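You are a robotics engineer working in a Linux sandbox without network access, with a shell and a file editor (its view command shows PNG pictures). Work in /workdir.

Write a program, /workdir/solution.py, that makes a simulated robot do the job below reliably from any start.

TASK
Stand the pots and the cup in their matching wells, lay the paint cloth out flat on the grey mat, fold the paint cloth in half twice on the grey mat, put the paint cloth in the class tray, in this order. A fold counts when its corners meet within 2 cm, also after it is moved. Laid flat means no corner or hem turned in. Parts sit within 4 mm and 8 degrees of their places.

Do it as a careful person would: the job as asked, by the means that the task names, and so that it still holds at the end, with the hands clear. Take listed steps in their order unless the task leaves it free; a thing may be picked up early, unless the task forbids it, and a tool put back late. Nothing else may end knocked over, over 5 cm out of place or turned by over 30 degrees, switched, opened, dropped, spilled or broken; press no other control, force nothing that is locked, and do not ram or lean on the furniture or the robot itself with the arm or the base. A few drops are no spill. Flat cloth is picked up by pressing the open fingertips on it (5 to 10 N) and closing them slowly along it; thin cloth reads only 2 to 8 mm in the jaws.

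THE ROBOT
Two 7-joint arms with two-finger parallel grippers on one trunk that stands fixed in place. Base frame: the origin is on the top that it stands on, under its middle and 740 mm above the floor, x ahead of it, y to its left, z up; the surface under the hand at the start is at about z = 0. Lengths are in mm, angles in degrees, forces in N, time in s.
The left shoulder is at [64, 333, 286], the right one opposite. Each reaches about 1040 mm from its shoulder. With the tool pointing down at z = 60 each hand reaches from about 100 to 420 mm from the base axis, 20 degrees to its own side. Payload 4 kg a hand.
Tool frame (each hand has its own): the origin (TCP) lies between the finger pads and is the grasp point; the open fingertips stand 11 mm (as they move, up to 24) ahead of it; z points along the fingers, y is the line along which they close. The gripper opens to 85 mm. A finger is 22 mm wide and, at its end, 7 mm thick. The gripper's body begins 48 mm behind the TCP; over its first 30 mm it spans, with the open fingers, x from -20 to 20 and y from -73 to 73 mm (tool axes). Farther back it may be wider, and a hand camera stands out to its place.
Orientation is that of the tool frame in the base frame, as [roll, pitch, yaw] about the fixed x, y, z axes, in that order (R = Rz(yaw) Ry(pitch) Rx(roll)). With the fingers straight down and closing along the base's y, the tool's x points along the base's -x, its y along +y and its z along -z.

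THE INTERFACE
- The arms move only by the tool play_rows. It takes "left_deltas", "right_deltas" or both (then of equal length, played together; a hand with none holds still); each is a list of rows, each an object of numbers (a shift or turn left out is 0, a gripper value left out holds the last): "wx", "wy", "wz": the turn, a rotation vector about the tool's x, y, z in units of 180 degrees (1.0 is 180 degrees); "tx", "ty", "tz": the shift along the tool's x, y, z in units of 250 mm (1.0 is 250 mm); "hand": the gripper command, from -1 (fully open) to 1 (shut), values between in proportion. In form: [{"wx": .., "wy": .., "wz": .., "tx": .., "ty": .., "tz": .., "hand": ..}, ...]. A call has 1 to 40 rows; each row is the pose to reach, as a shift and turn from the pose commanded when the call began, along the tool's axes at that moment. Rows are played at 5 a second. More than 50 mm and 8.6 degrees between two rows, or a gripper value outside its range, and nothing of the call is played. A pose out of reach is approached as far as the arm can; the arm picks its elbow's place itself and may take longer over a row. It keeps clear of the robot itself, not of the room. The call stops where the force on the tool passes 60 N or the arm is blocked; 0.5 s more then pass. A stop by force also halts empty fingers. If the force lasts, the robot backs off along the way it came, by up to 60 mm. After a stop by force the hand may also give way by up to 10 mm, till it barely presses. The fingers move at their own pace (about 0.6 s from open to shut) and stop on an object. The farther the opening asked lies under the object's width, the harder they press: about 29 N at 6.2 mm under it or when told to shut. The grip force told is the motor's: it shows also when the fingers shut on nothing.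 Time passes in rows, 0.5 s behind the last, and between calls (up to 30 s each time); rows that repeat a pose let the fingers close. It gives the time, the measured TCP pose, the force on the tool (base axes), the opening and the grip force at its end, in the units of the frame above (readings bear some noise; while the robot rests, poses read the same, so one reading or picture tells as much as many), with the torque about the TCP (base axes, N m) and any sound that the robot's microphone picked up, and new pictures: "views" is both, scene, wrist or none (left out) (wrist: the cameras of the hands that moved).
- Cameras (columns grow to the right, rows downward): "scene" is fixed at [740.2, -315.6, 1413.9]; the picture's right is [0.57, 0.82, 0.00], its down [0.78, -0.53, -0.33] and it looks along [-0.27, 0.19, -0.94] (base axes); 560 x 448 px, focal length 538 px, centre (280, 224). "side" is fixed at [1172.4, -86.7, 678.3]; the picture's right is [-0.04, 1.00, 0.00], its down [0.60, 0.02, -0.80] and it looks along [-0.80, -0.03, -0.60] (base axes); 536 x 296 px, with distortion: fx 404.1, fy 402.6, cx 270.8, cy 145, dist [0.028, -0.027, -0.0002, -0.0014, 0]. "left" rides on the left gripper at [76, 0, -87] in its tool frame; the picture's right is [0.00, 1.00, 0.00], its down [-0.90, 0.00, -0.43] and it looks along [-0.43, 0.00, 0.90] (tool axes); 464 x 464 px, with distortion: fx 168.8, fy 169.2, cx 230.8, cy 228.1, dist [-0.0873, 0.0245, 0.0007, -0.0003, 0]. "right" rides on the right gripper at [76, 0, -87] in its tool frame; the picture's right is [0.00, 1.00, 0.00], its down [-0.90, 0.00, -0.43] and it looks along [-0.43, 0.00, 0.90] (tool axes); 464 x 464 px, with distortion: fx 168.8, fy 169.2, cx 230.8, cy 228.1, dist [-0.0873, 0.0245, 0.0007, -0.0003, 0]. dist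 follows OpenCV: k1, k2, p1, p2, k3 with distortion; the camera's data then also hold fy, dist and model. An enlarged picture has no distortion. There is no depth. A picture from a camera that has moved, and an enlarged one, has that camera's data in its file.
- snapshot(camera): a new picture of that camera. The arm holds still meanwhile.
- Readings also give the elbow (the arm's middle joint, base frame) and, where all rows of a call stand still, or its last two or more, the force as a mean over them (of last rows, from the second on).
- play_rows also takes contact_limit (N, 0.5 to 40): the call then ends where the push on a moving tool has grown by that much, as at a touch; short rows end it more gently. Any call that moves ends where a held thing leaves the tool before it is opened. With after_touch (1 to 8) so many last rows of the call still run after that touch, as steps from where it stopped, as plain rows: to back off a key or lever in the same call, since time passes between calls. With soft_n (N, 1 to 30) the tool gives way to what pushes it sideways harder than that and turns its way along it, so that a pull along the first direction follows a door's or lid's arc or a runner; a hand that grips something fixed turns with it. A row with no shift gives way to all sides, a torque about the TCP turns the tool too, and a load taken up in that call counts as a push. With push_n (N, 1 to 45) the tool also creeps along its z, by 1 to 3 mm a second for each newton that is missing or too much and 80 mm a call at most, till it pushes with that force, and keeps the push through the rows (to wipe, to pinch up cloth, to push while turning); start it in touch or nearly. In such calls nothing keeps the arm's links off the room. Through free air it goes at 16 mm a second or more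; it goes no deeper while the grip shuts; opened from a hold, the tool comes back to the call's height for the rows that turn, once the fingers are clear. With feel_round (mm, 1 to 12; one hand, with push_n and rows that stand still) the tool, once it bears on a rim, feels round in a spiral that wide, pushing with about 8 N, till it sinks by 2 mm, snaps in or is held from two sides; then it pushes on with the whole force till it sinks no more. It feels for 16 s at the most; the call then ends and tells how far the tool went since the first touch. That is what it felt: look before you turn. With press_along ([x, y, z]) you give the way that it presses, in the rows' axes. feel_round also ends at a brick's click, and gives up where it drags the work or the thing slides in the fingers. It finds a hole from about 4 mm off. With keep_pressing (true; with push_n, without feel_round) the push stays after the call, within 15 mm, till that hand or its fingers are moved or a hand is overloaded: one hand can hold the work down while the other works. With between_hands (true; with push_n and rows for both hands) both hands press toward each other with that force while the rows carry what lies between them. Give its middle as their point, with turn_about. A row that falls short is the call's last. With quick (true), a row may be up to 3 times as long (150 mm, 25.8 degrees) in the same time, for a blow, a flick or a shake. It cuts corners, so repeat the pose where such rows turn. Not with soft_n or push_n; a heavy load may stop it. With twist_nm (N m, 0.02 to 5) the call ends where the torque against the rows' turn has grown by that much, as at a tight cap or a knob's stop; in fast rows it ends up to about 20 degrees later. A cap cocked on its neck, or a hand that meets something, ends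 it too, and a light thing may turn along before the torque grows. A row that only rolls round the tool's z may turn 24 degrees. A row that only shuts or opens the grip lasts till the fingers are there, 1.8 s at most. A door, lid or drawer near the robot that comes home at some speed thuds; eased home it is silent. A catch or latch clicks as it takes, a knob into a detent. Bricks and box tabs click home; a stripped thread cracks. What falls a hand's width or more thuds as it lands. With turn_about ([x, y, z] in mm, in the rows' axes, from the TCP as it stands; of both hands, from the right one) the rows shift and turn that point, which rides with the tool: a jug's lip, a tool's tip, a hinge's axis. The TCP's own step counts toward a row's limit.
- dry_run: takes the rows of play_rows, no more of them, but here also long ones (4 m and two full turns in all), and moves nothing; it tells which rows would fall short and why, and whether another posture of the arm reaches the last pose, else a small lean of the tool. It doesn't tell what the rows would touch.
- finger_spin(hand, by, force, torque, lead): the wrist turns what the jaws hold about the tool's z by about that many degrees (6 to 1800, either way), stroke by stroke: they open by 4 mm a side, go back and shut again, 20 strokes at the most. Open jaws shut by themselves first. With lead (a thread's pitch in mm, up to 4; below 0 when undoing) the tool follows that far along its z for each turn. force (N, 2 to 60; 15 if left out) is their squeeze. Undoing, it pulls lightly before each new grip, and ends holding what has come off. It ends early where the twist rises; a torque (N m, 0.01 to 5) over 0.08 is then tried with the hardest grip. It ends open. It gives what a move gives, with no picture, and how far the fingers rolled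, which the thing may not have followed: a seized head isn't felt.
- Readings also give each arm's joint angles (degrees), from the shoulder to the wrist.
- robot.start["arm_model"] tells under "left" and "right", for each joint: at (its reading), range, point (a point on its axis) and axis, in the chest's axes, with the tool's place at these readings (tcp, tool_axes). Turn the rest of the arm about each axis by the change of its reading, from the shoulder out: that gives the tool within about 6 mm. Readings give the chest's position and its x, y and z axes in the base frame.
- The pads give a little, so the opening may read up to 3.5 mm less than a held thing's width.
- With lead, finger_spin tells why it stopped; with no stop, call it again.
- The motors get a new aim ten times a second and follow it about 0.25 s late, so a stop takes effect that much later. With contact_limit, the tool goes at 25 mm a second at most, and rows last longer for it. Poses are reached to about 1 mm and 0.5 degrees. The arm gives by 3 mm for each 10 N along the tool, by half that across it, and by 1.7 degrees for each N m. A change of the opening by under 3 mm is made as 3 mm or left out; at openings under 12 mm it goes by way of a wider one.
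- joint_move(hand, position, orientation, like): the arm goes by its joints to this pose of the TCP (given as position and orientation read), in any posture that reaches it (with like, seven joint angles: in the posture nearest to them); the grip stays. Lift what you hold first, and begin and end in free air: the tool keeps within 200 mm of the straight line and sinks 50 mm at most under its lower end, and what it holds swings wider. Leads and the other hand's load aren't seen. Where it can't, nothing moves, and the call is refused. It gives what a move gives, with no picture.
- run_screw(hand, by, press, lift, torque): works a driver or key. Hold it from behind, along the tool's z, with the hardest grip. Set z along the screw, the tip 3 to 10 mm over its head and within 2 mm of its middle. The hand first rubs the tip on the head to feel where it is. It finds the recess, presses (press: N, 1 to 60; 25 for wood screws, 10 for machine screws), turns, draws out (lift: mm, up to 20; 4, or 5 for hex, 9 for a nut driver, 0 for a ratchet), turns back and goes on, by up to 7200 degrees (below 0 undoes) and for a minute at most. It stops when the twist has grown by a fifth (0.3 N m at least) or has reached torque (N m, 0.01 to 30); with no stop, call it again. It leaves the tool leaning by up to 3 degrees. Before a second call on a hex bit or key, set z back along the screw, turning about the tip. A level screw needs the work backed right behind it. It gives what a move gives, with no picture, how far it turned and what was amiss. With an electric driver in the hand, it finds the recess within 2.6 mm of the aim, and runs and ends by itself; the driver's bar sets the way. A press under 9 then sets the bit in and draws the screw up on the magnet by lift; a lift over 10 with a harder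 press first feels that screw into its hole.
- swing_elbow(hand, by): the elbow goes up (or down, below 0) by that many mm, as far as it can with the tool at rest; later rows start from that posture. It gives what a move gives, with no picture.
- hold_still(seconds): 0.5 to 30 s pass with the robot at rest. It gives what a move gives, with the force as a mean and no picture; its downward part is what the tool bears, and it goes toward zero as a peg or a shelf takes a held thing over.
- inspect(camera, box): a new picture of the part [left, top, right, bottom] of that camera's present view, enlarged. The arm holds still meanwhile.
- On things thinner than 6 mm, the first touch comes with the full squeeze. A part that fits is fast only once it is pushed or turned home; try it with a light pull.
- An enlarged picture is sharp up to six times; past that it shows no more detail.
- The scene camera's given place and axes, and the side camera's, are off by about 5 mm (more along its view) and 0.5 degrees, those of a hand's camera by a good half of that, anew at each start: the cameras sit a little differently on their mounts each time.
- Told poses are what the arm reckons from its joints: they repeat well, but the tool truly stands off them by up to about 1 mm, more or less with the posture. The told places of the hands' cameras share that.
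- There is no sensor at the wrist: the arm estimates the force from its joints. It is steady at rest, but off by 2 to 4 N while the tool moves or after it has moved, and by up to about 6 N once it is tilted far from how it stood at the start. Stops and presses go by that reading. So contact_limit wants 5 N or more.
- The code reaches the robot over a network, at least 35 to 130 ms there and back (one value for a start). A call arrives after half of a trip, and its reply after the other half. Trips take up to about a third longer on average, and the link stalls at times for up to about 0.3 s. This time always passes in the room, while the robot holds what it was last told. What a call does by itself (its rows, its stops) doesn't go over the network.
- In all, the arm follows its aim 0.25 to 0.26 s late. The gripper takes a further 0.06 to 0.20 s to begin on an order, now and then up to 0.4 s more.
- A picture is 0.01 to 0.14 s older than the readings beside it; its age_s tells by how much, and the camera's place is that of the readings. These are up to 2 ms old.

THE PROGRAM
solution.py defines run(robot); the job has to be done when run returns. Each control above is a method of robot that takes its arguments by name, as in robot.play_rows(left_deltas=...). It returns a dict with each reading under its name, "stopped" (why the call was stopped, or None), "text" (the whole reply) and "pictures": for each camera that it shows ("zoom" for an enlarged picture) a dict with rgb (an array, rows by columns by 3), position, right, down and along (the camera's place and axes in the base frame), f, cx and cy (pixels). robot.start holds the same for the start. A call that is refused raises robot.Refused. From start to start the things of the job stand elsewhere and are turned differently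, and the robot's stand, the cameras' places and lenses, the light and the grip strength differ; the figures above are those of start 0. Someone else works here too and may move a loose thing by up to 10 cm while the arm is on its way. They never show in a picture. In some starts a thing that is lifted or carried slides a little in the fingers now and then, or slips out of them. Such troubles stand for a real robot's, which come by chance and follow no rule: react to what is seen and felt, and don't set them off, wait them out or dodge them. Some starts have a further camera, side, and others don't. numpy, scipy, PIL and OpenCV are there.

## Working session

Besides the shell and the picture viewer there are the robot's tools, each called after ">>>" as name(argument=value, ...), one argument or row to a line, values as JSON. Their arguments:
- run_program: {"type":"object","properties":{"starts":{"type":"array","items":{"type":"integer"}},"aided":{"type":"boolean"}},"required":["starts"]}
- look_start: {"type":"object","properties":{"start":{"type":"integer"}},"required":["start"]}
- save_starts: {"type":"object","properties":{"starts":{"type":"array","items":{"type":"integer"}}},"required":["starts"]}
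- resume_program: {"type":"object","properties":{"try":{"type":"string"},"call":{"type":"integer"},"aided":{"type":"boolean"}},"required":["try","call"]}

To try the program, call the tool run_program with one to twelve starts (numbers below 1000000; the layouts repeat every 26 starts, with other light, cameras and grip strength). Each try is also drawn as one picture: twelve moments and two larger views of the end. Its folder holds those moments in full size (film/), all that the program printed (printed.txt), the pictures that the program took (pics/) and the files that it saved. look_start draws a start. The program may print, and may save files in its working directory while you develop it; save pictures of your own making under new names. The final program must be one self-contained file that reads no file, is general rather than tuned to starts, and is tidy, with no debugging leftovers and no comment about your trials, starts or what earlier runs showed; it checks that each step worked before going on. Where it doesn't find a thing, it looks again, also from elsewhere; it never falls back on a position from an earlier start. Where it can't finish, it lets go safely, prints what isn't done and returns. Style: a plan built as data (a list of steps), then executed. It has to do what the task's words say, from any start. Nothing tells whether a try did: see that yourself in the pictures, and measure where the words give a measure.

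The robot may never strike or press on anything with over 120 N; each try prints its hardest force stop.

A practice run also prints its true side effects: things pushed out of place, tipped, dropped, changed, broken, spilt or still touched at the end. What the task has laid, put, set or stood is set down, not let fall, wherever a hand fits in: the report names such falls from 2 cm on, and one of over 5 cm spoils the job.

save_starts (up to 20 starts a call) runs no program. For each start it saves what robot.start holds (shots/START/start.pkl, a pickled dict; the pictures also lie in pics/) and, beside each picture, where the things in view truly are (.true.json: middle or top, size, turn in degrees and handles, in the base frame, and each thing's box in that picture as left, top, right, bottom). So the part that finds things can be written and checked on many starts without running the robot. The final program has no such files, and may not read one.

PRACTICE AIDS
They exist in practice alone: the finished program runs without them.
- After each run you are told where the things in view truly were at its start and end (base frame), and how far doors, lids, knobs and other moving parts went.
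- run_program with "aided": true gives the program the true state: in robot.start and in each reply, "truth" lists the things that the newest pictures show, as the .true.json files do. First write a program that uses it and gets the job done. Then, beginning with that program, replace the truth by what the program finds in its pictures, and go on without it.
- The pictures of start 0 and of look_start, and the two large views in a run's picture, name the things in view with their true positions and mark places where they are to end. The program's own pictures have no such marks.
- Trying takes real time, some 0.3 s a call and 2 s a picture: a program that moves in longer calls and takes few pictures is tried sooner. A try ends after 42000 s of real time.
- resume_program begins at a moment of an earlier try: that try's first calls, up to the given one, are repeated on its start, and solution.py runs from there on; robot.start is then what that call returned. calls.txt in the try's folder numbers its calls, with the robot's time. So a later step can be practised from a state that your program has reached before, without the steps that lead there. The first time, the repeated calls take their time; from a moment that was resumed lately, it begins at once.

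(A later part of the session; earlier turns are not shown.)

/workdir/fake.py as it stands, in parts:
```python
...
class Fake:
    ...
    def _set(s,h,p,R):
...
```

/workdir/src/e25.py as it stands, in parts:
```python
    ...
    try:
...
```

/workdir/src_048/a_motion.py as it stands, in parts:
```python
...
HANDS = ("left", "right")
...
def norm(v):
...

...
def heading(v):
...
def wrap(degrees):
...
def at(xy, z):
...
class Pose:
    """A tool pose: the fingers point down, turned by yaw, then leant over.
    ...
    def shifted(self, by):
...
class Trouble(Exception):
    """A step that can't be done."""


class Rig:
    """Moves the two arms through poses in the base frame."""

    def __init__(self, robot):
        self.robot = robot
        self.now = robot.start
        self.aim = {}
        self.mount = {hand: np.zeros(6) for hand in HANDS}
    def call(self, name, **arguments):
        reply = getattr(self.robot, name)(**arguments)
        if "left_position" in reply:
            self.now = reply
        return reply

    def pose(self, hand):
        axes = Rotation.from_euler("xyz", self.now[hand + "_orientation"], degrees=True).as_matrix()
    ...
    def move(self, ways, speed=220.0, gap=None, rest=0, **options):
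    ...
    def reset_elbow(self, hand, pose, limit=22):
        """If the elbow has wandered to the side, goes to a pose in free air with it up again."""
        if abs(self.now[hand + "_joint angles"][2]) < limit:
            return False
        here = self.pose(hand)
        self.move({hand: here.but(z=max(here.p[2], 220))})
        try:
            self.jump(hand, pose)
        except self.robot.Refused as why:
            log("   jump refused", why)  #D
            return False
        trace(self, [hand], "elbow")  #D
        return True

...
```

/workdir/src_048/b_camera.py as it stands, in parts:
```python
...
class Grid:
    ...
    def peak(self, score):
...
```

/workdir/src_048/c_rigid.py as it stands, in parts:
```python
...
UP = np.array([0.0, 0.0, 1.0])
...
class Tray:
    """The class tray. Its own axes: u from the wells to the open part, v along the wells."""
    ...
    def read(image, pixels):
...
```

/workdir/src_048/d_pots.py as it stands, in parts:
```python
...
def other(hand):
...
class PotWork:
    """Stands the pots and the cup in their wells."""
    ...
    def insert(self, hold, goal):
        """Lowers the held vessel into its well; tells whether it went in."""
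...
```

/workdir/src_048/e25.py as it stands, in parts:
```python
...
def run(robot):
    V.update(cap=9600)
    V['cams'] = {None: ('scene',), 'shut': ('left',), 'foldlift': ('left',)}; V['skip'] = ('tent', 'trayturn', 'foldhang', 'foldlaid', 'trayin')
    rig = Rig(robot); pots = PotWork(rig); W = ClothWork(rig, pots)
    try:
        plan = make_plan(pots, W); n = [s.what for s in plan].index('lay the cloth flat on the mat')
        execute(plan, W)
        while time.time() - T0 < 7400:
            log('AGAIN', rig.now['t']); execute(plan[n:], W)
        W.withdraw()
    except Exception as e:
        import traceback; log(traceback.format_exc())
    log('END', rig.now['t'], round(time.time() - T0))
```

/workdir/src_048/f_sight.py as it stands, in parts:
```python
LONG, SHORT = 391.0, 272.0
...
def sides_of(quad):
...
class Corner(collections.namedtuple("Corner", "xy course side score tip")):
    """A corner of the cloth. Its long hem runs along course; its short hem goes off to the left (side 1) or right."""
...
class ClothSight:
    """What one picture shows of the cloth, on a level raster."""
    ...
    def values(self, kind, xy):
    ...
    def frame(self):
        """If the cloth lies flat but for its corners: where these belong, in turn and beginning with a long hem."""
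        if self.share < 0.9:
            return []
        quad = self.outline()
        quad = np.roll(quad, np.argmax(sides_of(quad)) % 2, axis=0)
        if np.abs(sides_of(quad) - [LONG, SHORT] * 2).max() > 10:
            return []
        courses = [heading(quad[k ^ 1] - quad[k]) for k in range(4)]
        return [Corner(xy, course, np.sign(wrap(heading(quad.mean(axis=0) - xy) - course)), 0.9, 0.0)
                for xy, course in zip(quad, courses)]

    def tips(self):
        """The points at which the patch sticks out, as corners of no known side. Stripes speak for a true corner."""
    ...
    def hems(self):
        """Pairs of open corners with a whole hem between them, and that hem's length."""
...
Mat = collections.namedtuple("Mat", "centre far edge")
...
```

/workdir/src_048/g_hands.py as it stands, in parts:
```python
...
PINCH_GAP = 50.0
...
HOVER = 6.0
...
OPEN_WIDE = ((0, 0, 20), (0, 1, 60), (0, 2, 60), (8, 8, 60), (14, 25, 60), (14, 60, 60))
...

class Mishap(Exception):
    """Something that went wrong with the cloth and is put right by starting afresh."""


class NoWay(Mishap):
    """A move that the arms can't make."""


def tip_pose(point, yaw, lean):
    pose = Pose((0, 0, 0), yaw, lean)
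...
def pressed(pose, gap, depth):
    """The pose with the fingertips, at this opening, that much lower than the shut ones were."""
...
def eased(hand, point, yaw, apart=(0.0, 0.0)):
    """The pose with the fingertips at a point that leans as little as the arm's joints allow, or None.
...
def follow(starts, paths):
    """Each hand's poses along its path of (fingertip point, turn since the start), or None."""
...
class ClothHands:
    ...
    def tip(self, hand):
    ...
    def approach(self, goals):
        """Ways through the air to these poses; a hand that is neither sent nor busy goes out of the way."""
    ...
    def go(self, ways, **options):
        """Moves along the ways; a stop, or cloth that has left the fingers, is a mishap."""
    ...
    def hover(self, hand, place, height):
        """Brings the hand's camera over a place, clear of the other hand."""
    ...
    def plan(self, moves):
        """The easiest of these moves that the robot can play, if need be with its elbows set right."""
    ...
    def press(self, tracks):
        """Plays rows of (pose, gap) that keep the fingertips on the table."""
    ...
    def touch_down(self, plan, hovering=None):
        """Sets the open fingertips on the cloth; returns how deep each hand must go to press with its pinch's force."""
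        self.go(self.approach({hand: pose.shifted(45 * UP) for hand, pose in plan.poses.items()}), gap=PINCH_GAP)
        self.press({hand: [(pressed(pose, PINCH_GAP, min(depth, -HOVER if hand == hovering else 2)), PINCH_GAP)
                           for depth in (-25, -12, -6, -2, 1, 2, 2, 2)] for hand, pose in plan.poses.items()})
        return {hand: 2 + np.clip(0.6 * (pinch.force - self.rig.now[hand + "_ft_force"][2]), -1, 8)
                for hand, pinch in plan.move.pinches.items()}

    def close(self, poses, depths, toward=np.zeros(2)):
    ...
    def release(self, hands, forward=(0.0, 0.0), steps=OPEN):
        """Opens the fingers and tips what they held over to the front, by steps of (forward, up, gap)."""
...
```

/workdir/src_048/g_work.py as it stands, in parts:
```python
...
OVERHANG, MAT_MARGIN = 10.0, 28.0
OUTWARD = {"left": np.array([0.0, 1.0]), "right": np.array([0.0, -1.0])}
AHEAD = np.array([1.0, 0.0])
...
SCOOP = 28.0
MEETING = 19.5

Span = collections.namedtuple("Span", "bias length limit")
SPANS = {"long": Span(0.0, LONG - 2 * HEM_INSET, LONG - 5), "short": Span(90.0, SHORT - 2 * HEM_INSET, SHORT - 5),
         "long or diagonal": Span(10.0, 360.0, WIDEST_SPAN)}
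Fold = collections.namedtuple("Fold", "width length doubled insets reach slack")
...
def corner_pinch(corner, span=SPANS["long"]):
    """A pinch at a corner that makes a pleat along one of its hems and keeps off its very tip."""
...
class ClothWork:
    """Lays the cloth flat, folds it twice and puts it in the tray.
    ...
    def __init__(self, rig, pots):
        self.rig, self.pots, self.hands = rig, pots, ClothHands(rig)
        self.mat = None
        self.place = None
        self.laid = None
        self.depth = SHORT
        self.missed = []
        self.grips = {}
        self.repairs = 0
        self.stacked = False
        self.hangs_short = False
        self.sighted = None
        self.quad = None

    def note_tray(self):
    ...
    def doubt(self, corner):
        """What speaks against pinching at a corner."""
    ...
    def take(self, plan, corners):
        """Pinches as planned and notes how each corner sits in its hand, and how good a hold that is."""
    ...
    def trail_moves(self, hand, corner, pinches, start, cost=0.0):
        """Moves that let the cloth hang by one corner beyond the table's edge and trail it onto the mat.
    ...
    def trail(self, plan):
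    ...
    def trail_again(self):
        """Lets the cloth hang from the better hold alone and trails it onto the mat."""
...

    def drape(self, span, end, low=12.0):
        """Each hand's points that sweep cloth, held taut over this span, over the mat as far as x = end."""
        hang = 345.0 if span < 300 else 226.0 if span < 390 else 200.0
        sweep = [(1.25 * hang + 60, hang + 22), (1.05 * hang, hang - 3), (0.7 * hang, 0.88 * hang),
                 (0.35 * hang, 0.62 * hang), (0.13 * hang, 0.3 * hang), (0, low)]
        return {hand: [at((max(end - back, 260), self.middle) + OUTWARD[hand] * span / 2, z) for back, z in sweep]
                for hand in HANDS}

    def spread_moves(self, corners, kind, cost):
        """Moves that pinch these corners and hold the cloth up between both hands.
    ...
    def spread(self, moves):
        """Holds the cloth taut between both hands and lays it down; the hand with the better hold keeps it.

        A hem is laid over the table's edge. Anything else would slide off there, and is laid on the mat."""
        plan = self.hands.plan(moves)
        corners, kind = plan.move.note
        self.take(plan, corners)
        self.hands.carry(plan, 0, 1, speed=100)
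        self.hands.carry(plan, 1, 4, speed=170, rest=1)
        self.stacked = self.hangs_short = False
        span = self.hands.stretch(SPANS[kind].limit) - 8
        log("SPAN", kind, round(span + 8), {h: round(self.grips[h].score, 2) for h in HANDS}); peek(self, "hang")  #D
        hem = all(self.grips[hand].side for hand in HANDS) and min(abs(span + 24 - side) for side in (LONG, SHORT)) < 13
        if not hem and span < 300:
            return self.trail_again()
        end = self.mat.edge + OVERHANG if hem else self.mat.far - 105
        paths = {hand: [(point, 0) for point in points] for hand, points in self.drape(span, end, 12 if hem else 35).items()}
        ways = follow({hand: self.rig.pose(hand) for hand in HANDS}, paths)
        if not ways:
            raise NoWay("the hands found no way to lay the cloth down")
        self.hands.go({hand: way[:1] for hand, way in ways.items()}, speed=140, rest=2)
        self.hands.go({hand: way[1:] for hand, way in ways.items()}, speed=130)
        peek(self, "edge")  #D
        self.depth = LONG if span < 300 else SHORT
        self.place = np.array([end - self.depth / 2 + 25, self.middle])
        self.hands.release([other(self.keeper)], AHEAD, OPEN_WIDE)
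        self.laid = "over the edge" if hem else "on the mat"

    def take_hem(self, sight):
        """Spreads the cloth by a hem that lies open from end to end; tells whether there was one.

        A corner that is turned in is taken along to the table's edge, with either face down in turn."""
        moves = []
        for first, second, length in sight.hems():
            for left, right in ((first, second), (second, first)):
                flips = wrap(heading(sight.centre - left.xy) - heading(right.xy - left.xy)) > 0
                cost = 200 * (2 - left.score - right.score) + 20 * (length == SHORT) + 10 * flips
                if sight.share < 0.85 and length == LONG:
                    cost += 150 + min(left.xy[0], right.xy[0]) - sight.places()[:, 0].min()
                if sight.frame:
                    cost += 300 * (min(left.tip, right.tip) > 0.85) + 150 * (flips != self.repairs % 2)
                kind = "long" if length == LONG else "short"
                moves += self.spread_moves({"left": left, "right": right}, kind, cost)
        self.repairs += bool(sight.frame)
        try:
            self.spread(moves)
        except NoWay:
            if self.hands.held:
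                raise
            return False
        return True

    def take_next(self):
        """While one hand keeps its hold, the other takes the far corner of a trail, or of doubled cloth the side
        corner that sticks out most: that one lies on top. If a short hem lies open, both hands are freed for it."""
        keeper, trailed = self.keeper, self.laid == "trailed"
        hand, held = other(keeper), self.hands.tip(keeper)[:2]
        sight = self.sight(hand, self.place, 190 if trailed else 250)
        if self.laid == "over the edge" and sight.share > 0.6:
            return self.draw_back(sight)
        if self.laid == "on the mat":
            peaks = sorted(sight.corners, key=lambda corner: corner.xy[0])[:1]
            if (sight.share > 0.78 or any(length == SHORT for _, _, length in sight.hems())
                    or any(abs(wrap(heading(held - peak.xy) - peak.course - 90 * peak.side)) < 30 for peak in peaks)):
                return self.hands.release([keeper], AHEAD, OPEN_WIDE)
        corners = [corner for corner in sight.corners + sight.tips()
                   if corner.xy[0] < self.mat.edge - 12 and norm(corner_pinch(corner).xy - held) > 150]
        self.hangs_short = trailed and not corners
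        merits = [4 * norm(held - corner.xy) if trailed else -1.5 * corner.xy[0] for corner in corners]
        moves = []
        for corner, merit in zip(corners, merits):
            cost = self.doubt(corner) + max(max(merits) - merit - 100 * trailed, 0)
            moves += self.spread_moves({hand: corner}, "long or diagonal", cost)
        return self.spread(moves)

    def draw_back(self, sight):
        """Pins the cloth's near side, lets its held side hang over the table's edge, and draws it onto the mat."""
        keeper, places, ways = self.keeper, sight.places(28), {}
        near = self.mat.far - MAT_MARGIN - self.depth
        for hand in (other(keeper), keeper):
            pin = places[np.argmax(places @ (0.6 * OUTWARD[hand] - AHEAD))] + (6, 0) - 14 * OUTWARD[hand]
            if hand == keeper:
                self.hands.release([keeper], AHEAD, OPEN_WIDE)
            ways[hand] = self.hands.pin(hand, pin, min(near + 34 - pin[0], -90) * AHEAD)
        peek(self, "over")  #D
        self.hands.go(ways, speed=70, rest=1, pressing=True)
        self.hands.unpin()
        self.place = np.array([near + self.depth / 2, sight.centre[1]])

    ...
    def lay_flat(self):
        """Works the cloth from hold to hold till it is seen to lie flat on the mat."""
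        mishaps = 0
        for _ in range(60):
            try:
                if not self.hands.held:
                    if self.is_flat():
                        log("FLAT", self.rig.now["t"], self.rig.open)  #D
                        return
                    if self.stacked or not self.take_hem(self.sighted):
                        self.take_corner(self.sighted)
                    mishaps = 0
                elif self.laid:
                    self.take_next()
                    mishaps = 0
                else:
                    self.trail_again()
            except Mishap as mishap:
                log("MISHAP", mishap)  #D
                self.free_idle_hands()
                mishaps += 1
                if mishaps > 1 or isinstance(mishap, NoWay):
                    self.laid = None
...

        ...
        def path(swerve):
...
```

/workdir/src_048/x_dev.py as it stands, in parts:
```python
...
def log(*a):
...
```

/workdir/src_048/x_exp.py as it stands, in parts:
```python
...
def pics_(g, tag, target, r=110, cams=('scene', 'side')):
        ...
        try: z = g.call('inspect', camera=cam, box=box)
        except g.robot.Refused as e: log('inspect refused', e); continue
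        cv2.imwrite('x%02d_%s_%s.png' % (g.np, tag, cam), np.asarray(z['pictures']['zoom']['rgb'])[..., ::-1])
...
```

```bash
cd /workdir && python3 - <<'E'
import re
def sub(f,a,b,n=1):
    s=open(f).read(); assert s.count(a)>=1,(f,a); assert n==0 or s.count(a)==n,(f,a,s.count(a)); open(f,'w').write(s.replace(a,b))
# exceptions
sub('src/g_hands.py','''class Mishap(Exception):
    """Something that went wrong with the cloth and is put right by starting afresh."""


class NoWay(Mishap):
    """A move that the arms can't make."""


''','')
sub('src/a_motion.py','''    """A step that can't be done."""
''','''    """A step that can't be done."""


class Mishap(Exception):
    """Something that went wrong and is put right by starting afresh."""


class NoWay(Mishap):
    """A move that the arms can't make."""
''')
sub('src/a_motion.py','''        reply = getattr(self.robot, name)(**arguments)
''','''        try:
            reply = getattr(self.robot, name)(**arguments)
        except self.robot.Refused as why:
            log("   refused", name, why)  #D
            raise NoWay(f"the robot refused a call ({why})") from why
''')
sub('src/a_motion.py','''        except self.robot.Refused as why:
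            log("   jump refused", why)  #D
''','''        except NoWay:
''')
sub('src/a_motion.py','''        except self.robot.Refused as why:
            log("   dry refused", why)  #D
''','''        except NoWay:
''')
sub('src/x_exp.py',"except g.robot.Refused as e:","except NoWay as e:")
# frame tolerance
sub('src/f_sight.py','''        if np.abs(sides_of(quad) - [LONG, SHORT] * 2).max() > 10:
''','''        excess = sides_of(quad) - [LONG, SHORT] * 2
        if excess.min() < -8 or excess.max() > 18:
''')
# light pinches on thick cloth
sub('src/g_hands.py','''        """Sets the open fingertips on the cloth; returns how deep each hand must go to press with its pinch's force."""
        self.go(self.approach({hand: pose.shifted(45 * UP) for hand, pose in plan.poses.items()}), gap=PINCH_GAP)
        self.press({hand: [(pressed(pose, PINCH_GAP, min(depth, -HOVER if hand == hovering else 2)), PINCH_GAP)
                           for depth in (-25, -12, -6, -2, 1, 2, 2, 2)] for hand, pose in plan.poses.items()})
        return {hand: 2 + np.clip(0.6 * (pinch.force - self.rig.now[hand + "_ft_force"][2]), -1, 8)
                for hand, pinch in plan.move.pinches.items()}
''','''        """Sets the open fingertips on the cloth, and eases off where it lies thick.
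        Returns how deep each hand must go to press with its pinch's force."""
        self.go(self.approach({hand: pose.shifted(45 * UP) for hand, pose in plan.poses.items()}), gap=PINCH_GAP)
        depths = {hand: -HOVER if hand == hovering else 2 for hand in plan.poses}
        for descent in [(-25, -12, -6, -2, 1, 2, 2, 2)] + [(2, 2)] * 4:
            self.press({hand: [(pressed(pose, PINCH_GAP, min(depth, depths[hand])), PINCH_GAP) for depth in descent]
                        for hand, pose in plan.poses.items()})
            lacks = {hand: pinch.force - self.rig.now[hand + "_ft_force"][2] for hand, pinch in plan.move.pinches.items()}
            if min(lacks.values()) > -5:
                break
            depths = {hand: depth + 0.3 * min(lacks[hand], 0) for hand, depth in depths.items()}
        return {hand: depth + np.clip(0.6 * lacks[hand], -1, 8) for hand, depth in depths.items()}
''')
W='src/g_work.py'
sub(W,'"long or diagonal"','"diagonal"',0)
sub(W,'MEETING = 19.5\n','MEETING = 19.5\nPATIENCE = 2400.0\n')
sub(W,'''        self.depth = SHORT
''','''        self.depth = SHORT
        self.swept = AHEAD
''')
sub(W,'''    def drape(self, span, end, low=12.0):
        """Each hand's points that sweep cloth, held taut over this span, over the mat as far as x = end."""
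''','''    def drape(self, span, end, low=12.0, way=AHEAD):
        """Each hand's points that sweep cloth, held taut over this span, that way over the mat as far as x = end."""
''')
sub(W,'''        return {hand: [at((max(end - back, 260), self.middle) + OUTWARD[hand] * span / 2, z) for back, z in sweep]
                for hand in HANDS}
''','''        line = [(np.clip(end - back * way[0], 260, self.mat.edge + 20), self.middle, z) for back, z in sweep]
        return {hand: [point + at(OUTWARD[hand] * span / 2, 0) for point in line] for hand in HANDS}
''')
sub(W,'''        A hem is laid over the table's edge. Anything else would slide off there, and is laid on the mat."""
''','''        A hem is laid over the table's edge. Anything else would slide off there: it hangs doubled and is swept
        onto the mat in the direction that brings the half with the kept corner's long hem to lie on top."""
''')
sub(W,'''        hem = all(self.grips[hand].side for hand in HANDS) and min(abs(span + 24 - side) for side in (LONG, SHORT)) < 13
        if not hem and span < 300:
            return self.trail_again()
        end = self.mat.edge + OVERHANG if hem else self.mat.far - 105
        paths = {hand: [(point, 0) for point in points] for hand, points in self.drape(span, end, 12 if hem else 35).items()}
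        ways = follow({hand: self.rig.pose(hand) for hand in HANDS}, paths)
''','''        keeper, hem = self.keeper, kind != "diagonal" and span > SPANS[kind].length - 30
        if not hem and span < 300:
            return self.trail_again()
        self.swept = AHEAD if hem or self.grips[keeper].side * OUTWARD[keeper][1] >= 0 else -AHEAD
        end = self.mat.edge + OVERHANG if hem else self.mat.far - 180 + 75 * self.swept[0]
        ways = follow({hand: self.rig.pose(hand) for hand in HANDS},
                      {hand: [(point, 0) for point in points]
                       for hand, points in self.drape(span, end, 12 if hem else 35, self.swept).items()})
''')
sub(W,'''        self.place = np.array([end - self.depth / 2 + 25, self.middle])
        self.hands.release([other(self.keeper)], AHEAD, OPEN_WIDE)
''','''        self.place = (end, self.middle) - (self.depth / 2 - 25) * self.swept
        self.hands.release([other(keeper)], self.swept, OPEN_WIDE)
''')
s=open(W).read(); a=s.index('    def take_next(self):'); b=s.index('    def draw_back(')
s=s[:a]+'''    def take_next(self):
        """While one hand keeps its hold, the other takes the far corner of a trail, or of doubled cloth the other end
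        of the long hem, or else what sticks out most. If another hem lies open, both hands are freed for it."""
        keeper, trailed = self.keeper, self.laid == "trailed"
        hand, held = other(keeper), self.hands.tip(keeper)[:2]
        sight = self.sight(hand, self.place, 190 if trailed else 250)
        if self.laid == "over the edge" and sight.share > 0.6:
            return self.draw_back(sight)
        ends = [corner for corner in sight.corners if corner.side == -self.grips[keeper].side
                and 300 < norm(held - corner.xy) < LONG + 15 and abs(wrap(heading(held - corner.xy) - corner.course)) < 22]
        if self.laid == "on the mat":
            if ends and sight.share < 0.78:
                return self.spread([move for end in ends for move in self.spread_moves({hand: end}, "long", self.doubt(end))])
            if sight.share > 0.78 or any(sight.hems()):
                return self.hands.release([keeper], self.swept, OPEN_WIDE)
        corners = [corner for corner in sight.corners + sight.tips()
                   if corner.xy[0] < self.mat.edge - 12 and norm(corner_pinch(corner).xy - held) > 150]
        self.hangs_short = trailed and not corners
        merits = [4 * norm(held - corner.xy) if trailed else -1.5 * corner.xy @ self.swept for corner in corners]
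        moves = []
        for corner, merit in zip(corners, merits):
            cost = self.doubt(corner) + max(max(merits) - merit - 100 * trailed, 0)
            moves += self.spread_moves({hand: corner}, "diagonal", cost)
        return self.spread(moves)

'''+s[b:]
open(W,'w').write(s)
sub(W,'''        for _ in range(60):
            try:
''','''        for _ in range(100):
            if self.rig.now["t"] > PATIENCE:
                break
            try:
''')
E
cat src/h_plan.py src/e25.py > src/e25f.py; ./build.sh e25f; python3 - <<'E'
import re,glob
for f in sorted(glob.glob('/workdir/runs/04[78]_start*/log.txt')):
    L=[l for l in open(f)]; o=[]
    for i,l in enumerate(L):
        if l.startswith('HEM'):
            j=[k for k in range(i,min(i+40,len(L))) if L[k].startswith('PINCH')]
            if not j: continue
            T=[x for x in L[j[0]-6:j[0]] if x.startswith('     .')][-2]
            o.append(re.findall(r'([lr]):\[.*?\] F\[.*?,.*?,(.*?)\]',T))
    print(f[14:27],o)
E
```

```text
047_start131/ [[('r', '7'), ('l', '-1')], [('r', '6'), ('l', '-4')]]
047_start132/ [[('r', '7'), ('l', '0')]]
047_start135/ [[('r', '6'), ('l', '0')]]
047_start137/ [[('r', '6'), ('l', '2')], [('r', '4'), ('l', '2')]]
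047_start138/ [[('r', '6'), ('l', '2')]]
047_start143/ [[('r', '6'), ('l', '1')]]
047_start145/ [[('r', '6'), ('l', '1')]]
047_start147/ [[('r', '7'), ('l', '2')]]
047_start150/ [[('r', '7'), ('l', '1')]]
047_start153/ [[('r', '8'), ('l', '0')]]
047_start154/ [[('r', '10'), ('l', '0')], [('r', '10'), ('l', '2')]]
047_start155/ [[('r', '9'), ('l', '1')]]
048_start208/ [[('r', '8'), ('l', '2')], [('r', '5'), ('l', '1')]]
048_start211/ [[('r', '9'), ('l', '0')], [('r', '6'), ('l', '0')]]
048_start212/ [[('r', '6'), ('l', '1')]]
048_start214/ [[('r', '8'), ('l', '2')]]
048_start217/ [[('r', '8'), ('l', '0')], [('r', '9'), ('l', '0')]]
048_start219/ [[('r', '7'), ('l', '-1')]]
048_start220/ [[('r', '8'), ('l', '1')]]
048_start222/ [[('r', '5'), ('l', '1')], [('r', '4'), ('l', '0')]]
048_start224/ [[('r', '8'), ('l', '2')]]
048_start227/ [[('r', '7'), ('l', '1')]]
048_start229/ [[('r', '7'), ('l', '2')]]
048_start230/ []
```

```bash
cd /workdir && cat > t45.py <<'E'
import sys, os, itertools, numpy as np
sys.path.insert(0,'/workdir'); import solution as S; from fake import Fake
os.makedirs('/tmp/rp',exist_ok=True); os.chdir('/tmp/rp'); S.peek=lambda *a: None; S.Rig.gap=lambda s,h: 3.0
LOG=[]; S.log=lambda *a: LOG.append(a)
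def world(mx,my):
    f=Fake(6,S)
    for h,p in (('right',(460,-100,330)),('left',(400,540,330))): f.yaw[h]=150; f._set(h,np.array(p),S.Pose(p,150).axes)
    f.start=dict(f.st); g=S.Rig(f); g.C=np.zeros((4,3)); P=S.PotWork(g); P.tray=S.Tray((mx+85,my-482),0,[]); P.stood=set(S.VESSELS); P.tray.paints=[p.paint for p in S.POTS]; P.check_tray=lambda: None
    W=S.ClothWork(g,P); W.note_tray(); W.mat=S.Mat(np.array([mx,my]),mx+250,mx+290); return W
class Sg:
    def __init__(s,c,share=0.5): s.corners=c; s.share=share
    def tips(s): return []
    def hems(s): return []
def lastplan(): return [a for a in LOG if a[0]=='  plan'][-1]
if __name__=='__main__':
  for (mx,my),h0,side in itertools.product([(360,20),(360,220),(410,20),(410,220)],S.HANDS,(1,-1)):
    W=world(mx,my); H=W.hands
    try:
        c=S.Corner(np.array([400.,W.middle]),20,0,0.3,1.0); p=H.plan(list(W.trail_moves(h0,c,{h0:S.corner_pinch(c)},S.at(S.corner_pinch(c).xy,0)))); W.take(p,{h0:c}); W.trail(p)
        way=p.move.note[1]; far=H.tip(h0)[:2]-380*way
        def sight(hand,place,r,cs=None): H.hover(hand,place,60+1.55*r); return Sg(cur)
        W.sight=sight
        cur=[S.Corner(far,S.heading(way)-side*35,side,1.0,1.0)]; W.take_next(); k=W.keeper; K=H.tip(k)[:2]; out=f'{mx} {my} keeper {k} side {side} swept {W.swept[0]} K {K.round()} lean {W.rig.pose(k).lean.round()}'
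        inward=-S.OUTWARD[k]; peak=K+inward*305+(-W.swept)*215
        cur=[S.Corner(peak,S.heading(K-peak),-side,1.0,1.0)]; W.take_next(); a=lastplan()
        print(out,'peak',peak.round(),W.laid,'cost',a[2],a[3],a[5],{h:round(W.rig.pose(h).yaw) for h in S.HANDS},flush=True)
    except S.Mishap as e: print(mx,my,h0,side,'FAIL',e)
E
python3 t45.py
```

```text
360 20 left 1 FAIL the hands found no way to lay the cloth down
360 20 keeper right side -1 swept 1.0 K [ 505. -216.] lean [ 0. -0.] peak [290.  89.] over the edge cost 13 9 {'left': (125, [-0.0, 0.0])} {'left': 90, 'right': 90}
360 20 keeper left side 1 swept 1.0 K [505. 216.] lean [-0.  0.] peak [290. -89.] over the edge cost 13 9 {'right': (235, [-0.0, -0.0])} {'left': 270, 'right': 270}
360 20 keeper left side -1 swept -1.0 K [355. 216.] lean [ 0. -0.] peak [570. -89.] over the edge cost 17 9 {'right': (305, [0.0, -0.0])} {'left': 90, 'right': 270}
360 220 keeper right side 1 swept -1.0 K [355. -41.] lean [-0. -0.] peak [570. 264.] over the edge cost 16 9 {'left': (55, [0.0, 0.0])} {'left': 90, 'right': 270}
360 220 keeper right side -1 swept 1.0 K [505. -41.] lean [0. 0.] peak [290. 264.] over the edge cost 30 9 {'left': (125, [3.0, -5.0])} {'left': 90, 'right': 90}
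360 220 keeper left side 1 swept 1.0 K [505. 391.] lean [ 0. -0.] peak [290.  86.] over the edge cost 13 9 {'right': (235, [-0.0, -0.0])} {'left': 270, 'right': 270}
360 220 keeper left side -1 swept -1.0 K [355. 391.] lean [-0.  0.] peak [570.  86.] over the edge cost 17 9 {'right': (305, [0.0, -0.0])} {'left': 270, 'right': 270}
410 20 keeper right side 1 swept -1.0 K [ 405. -216.] lean [-0. -0.] peak [620.  89.] over the edge cost 16 9 {'left': (55, [0.0, 0.0])} {'left': 90, 'right': 270}
410 20 keeper right side -1 swept 1.0 K [ 555. -216.] lean [0. 0.] peak [340.  89.] over the edge cost 12 9 {'left': (125, [-0.0, 0.0])} {'left': 90, 'right': 90}
410 20 keeper left side 1 swept 1.0 K [555. 216.] lean [-0.  0.] peak [340. -89.] over the edge cost 12 9 {'right': (235, [-0.0, -0.0])} {'left': 270, 'right': 270}
410 20 keeper left side -1 swept -1.0 K [405. 216.] lean [-0.  0.] peak [620. -89.] over the edge cost 16 9 {'right': (305, [0.0, -0.0])} {'left': 90, 'right': 270}
410 220 keeper right side 1 swept -1.0 K [405. -41.] lean [-0.  0.] peak [620. 264.] over the edge cost 24 9 {'left': (235, [-0.0, -0.0])} {'left': 270, 'right': 270}
410 220 keeper right side -1 swept 1.0 K [555. -41.] lean [0. 0.] peak [340. 264.] over the edge cost 28 9 {'left': (125, [-0.0, 0.0])} {'left': 90, 'right': 90}
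410 220 keeper left side 1 swept 1.0 K [555. 391.] lean [ 0. -0.] peak [340.  86.] over the edge cost 20 9 {'right': (235, [-0.0, -0.0])} {'left': 270, 'right': 270}
410 220 keeper left side -1 swept -1.0 K [405. 391.] lean [-0. -0.] peak [620.  86.] over the edge cost 24 9 {'right': (305, [0.0, -0.0])} {'left': 270, 'right': 270}
```

```bash
cd /workdir && cat > t46.py <<'E'
from t45 import *
class Fl:
    share=1.03
    def __init__(s,q,bad):
        s.centre=q.mean(0); s.frame=True
        s.corners=[S.Corner(xy,S.heading(q[k^1]-xy),int(np.sign(S.wrap(S.heading(s.centre-xy)-S.heading(q[k^1]-xy)))),1.0,0.1 if k==bad else 1.0) for k,xy in enumerate(q)]
    hems=S.ClothSight.hems
for (mx,my),tall,bad,rep in itertools.product([(360,20),(410,220),(360,220)],(0,1),range(4),(0,1)):
    W=world(mx,my); far=mx+225; m=W.middle
    q=np.array([[far,m+137],[far-394,m+137],[far-394,m-137],[far,m-137]],float) if tall else np.array([[far,m+197],[far,m-197],[far-275,m-197],[far-275,m+197]],float)
    if q[bad][0]<far: continue
    sg=Fl(q,bad); W.repairs=rep; LOG.clear()
    ok=W.take_hem(sg)
    if ok:
        a=lastplan(); cs,kind=a[4]; flips=S.wrap(S.heading(sg.centre-cs['left'].xy)-S.heading(cs['right'].xy-cs['left'].xy))>0
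        print(mx,my,'tall' if tall else 'wide','bad',q[bad],'rep',rep,kind,'flips',flips,'has bad',min(c.tip for c in cs.values())<0.5,a[2],a[3],a[5],flush=True)
    else: print(mx,my,tall,bad,rep,'NO')
E
python3 t46.py
```

```text
360 20 wide bad [585. 197.] rep 0 long flips False has bad True 10 0 {'left': (90, [0.0, 0.0]), 'right': (90, [0.0, 0.0])}
360 20 wide bad [585. 197.] rep 1 short flips True has bad True 131 66 {'left': (180, [-0.0, -0.0]), 'right': (180, [-0.0, -0.0])}
360 20 wide bad [ 585. -197.] rep 0 long flips False has bad True 10 0 {'left': (90, [0.0, 0.0]), 'right': (90, [0.0, 0.0])}
360 20 wide bad [ 585. -197.] rep 1 short flips True has bad True 131 66 {'left': (180, [-0.0, 0.0]), 'right': (180, [-0.0, 0.0])}
360 20 tall bad [585. 137.] rep 0 short flips False has bad True 67 20 {'left': (90, [0.0, 0.0]), 'right': (90, [0.0, 0.0])}
360 20 tall bad [585. 137.] rep 1 long flips True has bad True 74 46 {'left': (180, [-0.0, 0.0]), 'right': (180, [-0.0, 0.0])}
360 20 tall bad [ 585. -137.] rep 0 short flips False has bad True 67 20 {'left': (90, [0.0, 0.0]), 'right': (90, [0.0, 0.0])}
360 20 tall bad [ 585. -137.] rep 1 long flips True has bad True 74 46 {'left': (180, [-0.0, 0.0]), 'right': (180, [-0.0, 0.0])}
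410 220 wide bad [635. 372.] rep 0 long flips False has bad True 20 0 {'left': (90, [0.0, 0.0]), 'right': (270, [-0.0, -0.0])}
410 220 wide bad [635. 372.] rep 1 short flips True has bad True 144 66 {'left': (180, [-0.0, -0.0]), 'right': (180, [-18.0, -0.0])}
410 220 wide bad [635. -22.] rep 0 long flips False has bad True 20 0 {'left': (90, [0.0, 0.0]), 'right': (270, [-0.0, -0.0])}
410 220 wide bad [635. -22.] rep 1 short flips True has bad True 120 66 {'left': (180, [-0.0, 0.0]), 'right': (180, [-0.0, 0.0])}
410 220 tall bad [635. 312.] rep 0 short flips False has bad True 52 20 {'left': (270, [-0.0, -0.0]), 'right': (270, [-0.0, -0.0])}
410 220 tall bad [635. 312.] rep 1 long flips True has bad True 81 46 {'left': (180, [-0.0, 0.0]), 'right': (180, [-0.0, 0.0])}
410 220 tall bad [635.  38.] rep 0 short flips False has bad True 52 20 {'left': (270, [-0.0, -0.0]), 'right': (270, [-0.0, -0.0])}
410 220 tall bad [635.  38.] rep 1 long flips True has bad True 85 46 {'left': (180, [-0.0, 0.0]), 'right': (180, [-0.0, 0.0])}
360 220 wide bad [585. 372.] rep 0 long flips False has bad True 13 0 {'left': (90, [0.0, 0.0]), 'right': (270, [-0.0, -0.0])}
360 220 wide bad [585. 372.] rep 1 short flips True has bad True 122 66 {'left': (180, [-0.0, -0.0]), 'right': (180, [-6.0, -0.0])}
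360 220 wide bad [585. -22.] rep 0 long flips False has bad True 13 0 {'left': (90, [0.0, 0.0]), 'right': (270, [-0.0, -0.0])}
360 220 wide bad [585. -22.] rep 1 short flips True has bad True 113 66 {'left': (180, [-0.0, 0.0]), 'right': (180, [-0.0, 0.0])}
360 220 tall bad [585. 312.] rep 0 short flips False has bad True 43 20 {'left': (270, [-0.0, -0.0]), 'right': (270, [-0.0, -0.0])}
360 220 tall bad [585. 312.] rep 1 long flips True has bad True 74 46 {'left': (180, [-0.0, 0.0]), 'right': (180, [-0.0, 0.0])}
360 220 tall bad [585.  38.] rep 0 short flips False has bad True 43 20 {'left': (270, [-0.0, -0.0]), 'right': (270, [-0.0, -0.0])}
360 220 tall bad [585.  38.] rep 1 long flips True has bad True 87 46 {'left': (180, [6.0, -0.0]), 'right': (180, [-0.0, 0.0])}
```

```bash
cd /workdir && cat > t47.py <<'E'
from t45 import *
W=world(360,20); H=W.hands; h0='left'; side=1
c=S.Corner(np.array([400.,W.middle]),20,0,0.3,1.0); p=H.plan(list(W.trail_moves(h0,c,{h0:S.corner_pinch(c)},S.at(S.corner_pinch(c).xy,0)))); W.take(p,{h0:c}); W.trail(p)
way=p.move.note[1]; far=H.tip(h0)[:2]-380*way
def sight(hand,place,r,cs=None): H.hover(hand,place,60+1.55*r); return Sg(cur)
W.sight=sight
cur=[S.Corner(far,S.heading(way)-side*35,side,1.0,1.0)]
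try: W.take_next()
except S.Mishap as e:
    for h,pts in W.drape(432,355,35,-S.AHEAD).items():
        print(h,W.rig.pose(h).yaw,[(q.round().tolist(),(lambda p:p and p.lean.round().tolist())(S.eased(h,q,W.rig.pose(h).yaw))) for q in pts])
E
python3 t47.py
```

```text
left 0.0 [([665.0, 216.0, 222.0], None), ([565.0, 216.0, 197.0], None), ([495.0, 216.0, 176.0], [0.0, 0.0]), ([425.0, 216.0, 124.0], [0.0, 0.0]), ([381.0, 216.0, 60.0], [0.0, 0.0]), ([355.0, 216.0, 35.0], [0.0, 0.0])]
right 260.0 [([665.0, -216.0, 222.0], [0.0, 0.0]), ([565.0, -216.0, 197.0], [0.0, 0.0]), ([495.0, -216.0, 176.0], [0.0, 0.0]), ([425.0, -216.0, 124.0], [0.0, 0.0]), ([381.0, -216.0, 60.0], [0.0, 0.0]), ([355.0, -216.0, 35.0], [0.0, 0.0])]
```

```bash
cd /workdir && sed -i 's/^STARTS = .*/STARTS = [235, 236, 239, 241, 242, 244, 247, 249, 251, 252, 254, 257]/; s/cap=9600/cap=9000/; s/< 7400/< 6800/' src/e25.py && cat src/h_plan.py src/e25.py > src/e25f.py && ./build.sh e25f && python3 t26.py
```

```text
360 20 ok [ 472. -566.   74.] 180 77.2
   mid {'right'} [ 309. -103.   35.]
   mid {'right'} [ 309. -103.   35.]
360 220 ok [ 472. -366.   74.] 180 79.2
   mid {'left'} [295. 127.  35.]
   mid {'left'} [295. 127.  35.]
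410 20 ok [ 522. -566.   74.] 180 80.8
   mid {'right'} [ 359. -103.   35.]
   mid {'right'} [ 359. -103.   35.]
410 220 ok [ 522. -366.   74.] 180 77.8
   mid {'left'} [359. 203.  35.]
   mid {'left'} [359. 203.  35.]
360 120 ok [ 472. -466.   74.] 180 76.0
   mid {'right'} [309. -28.  35.]
   mid {'left'} [309. 103.  35.]
410 120 ok [ 522. -466.   74.] 180 79.4
   mid {'right'} [359. -28.  35.]
   mid {'left'} [359. 103.  35.]
```

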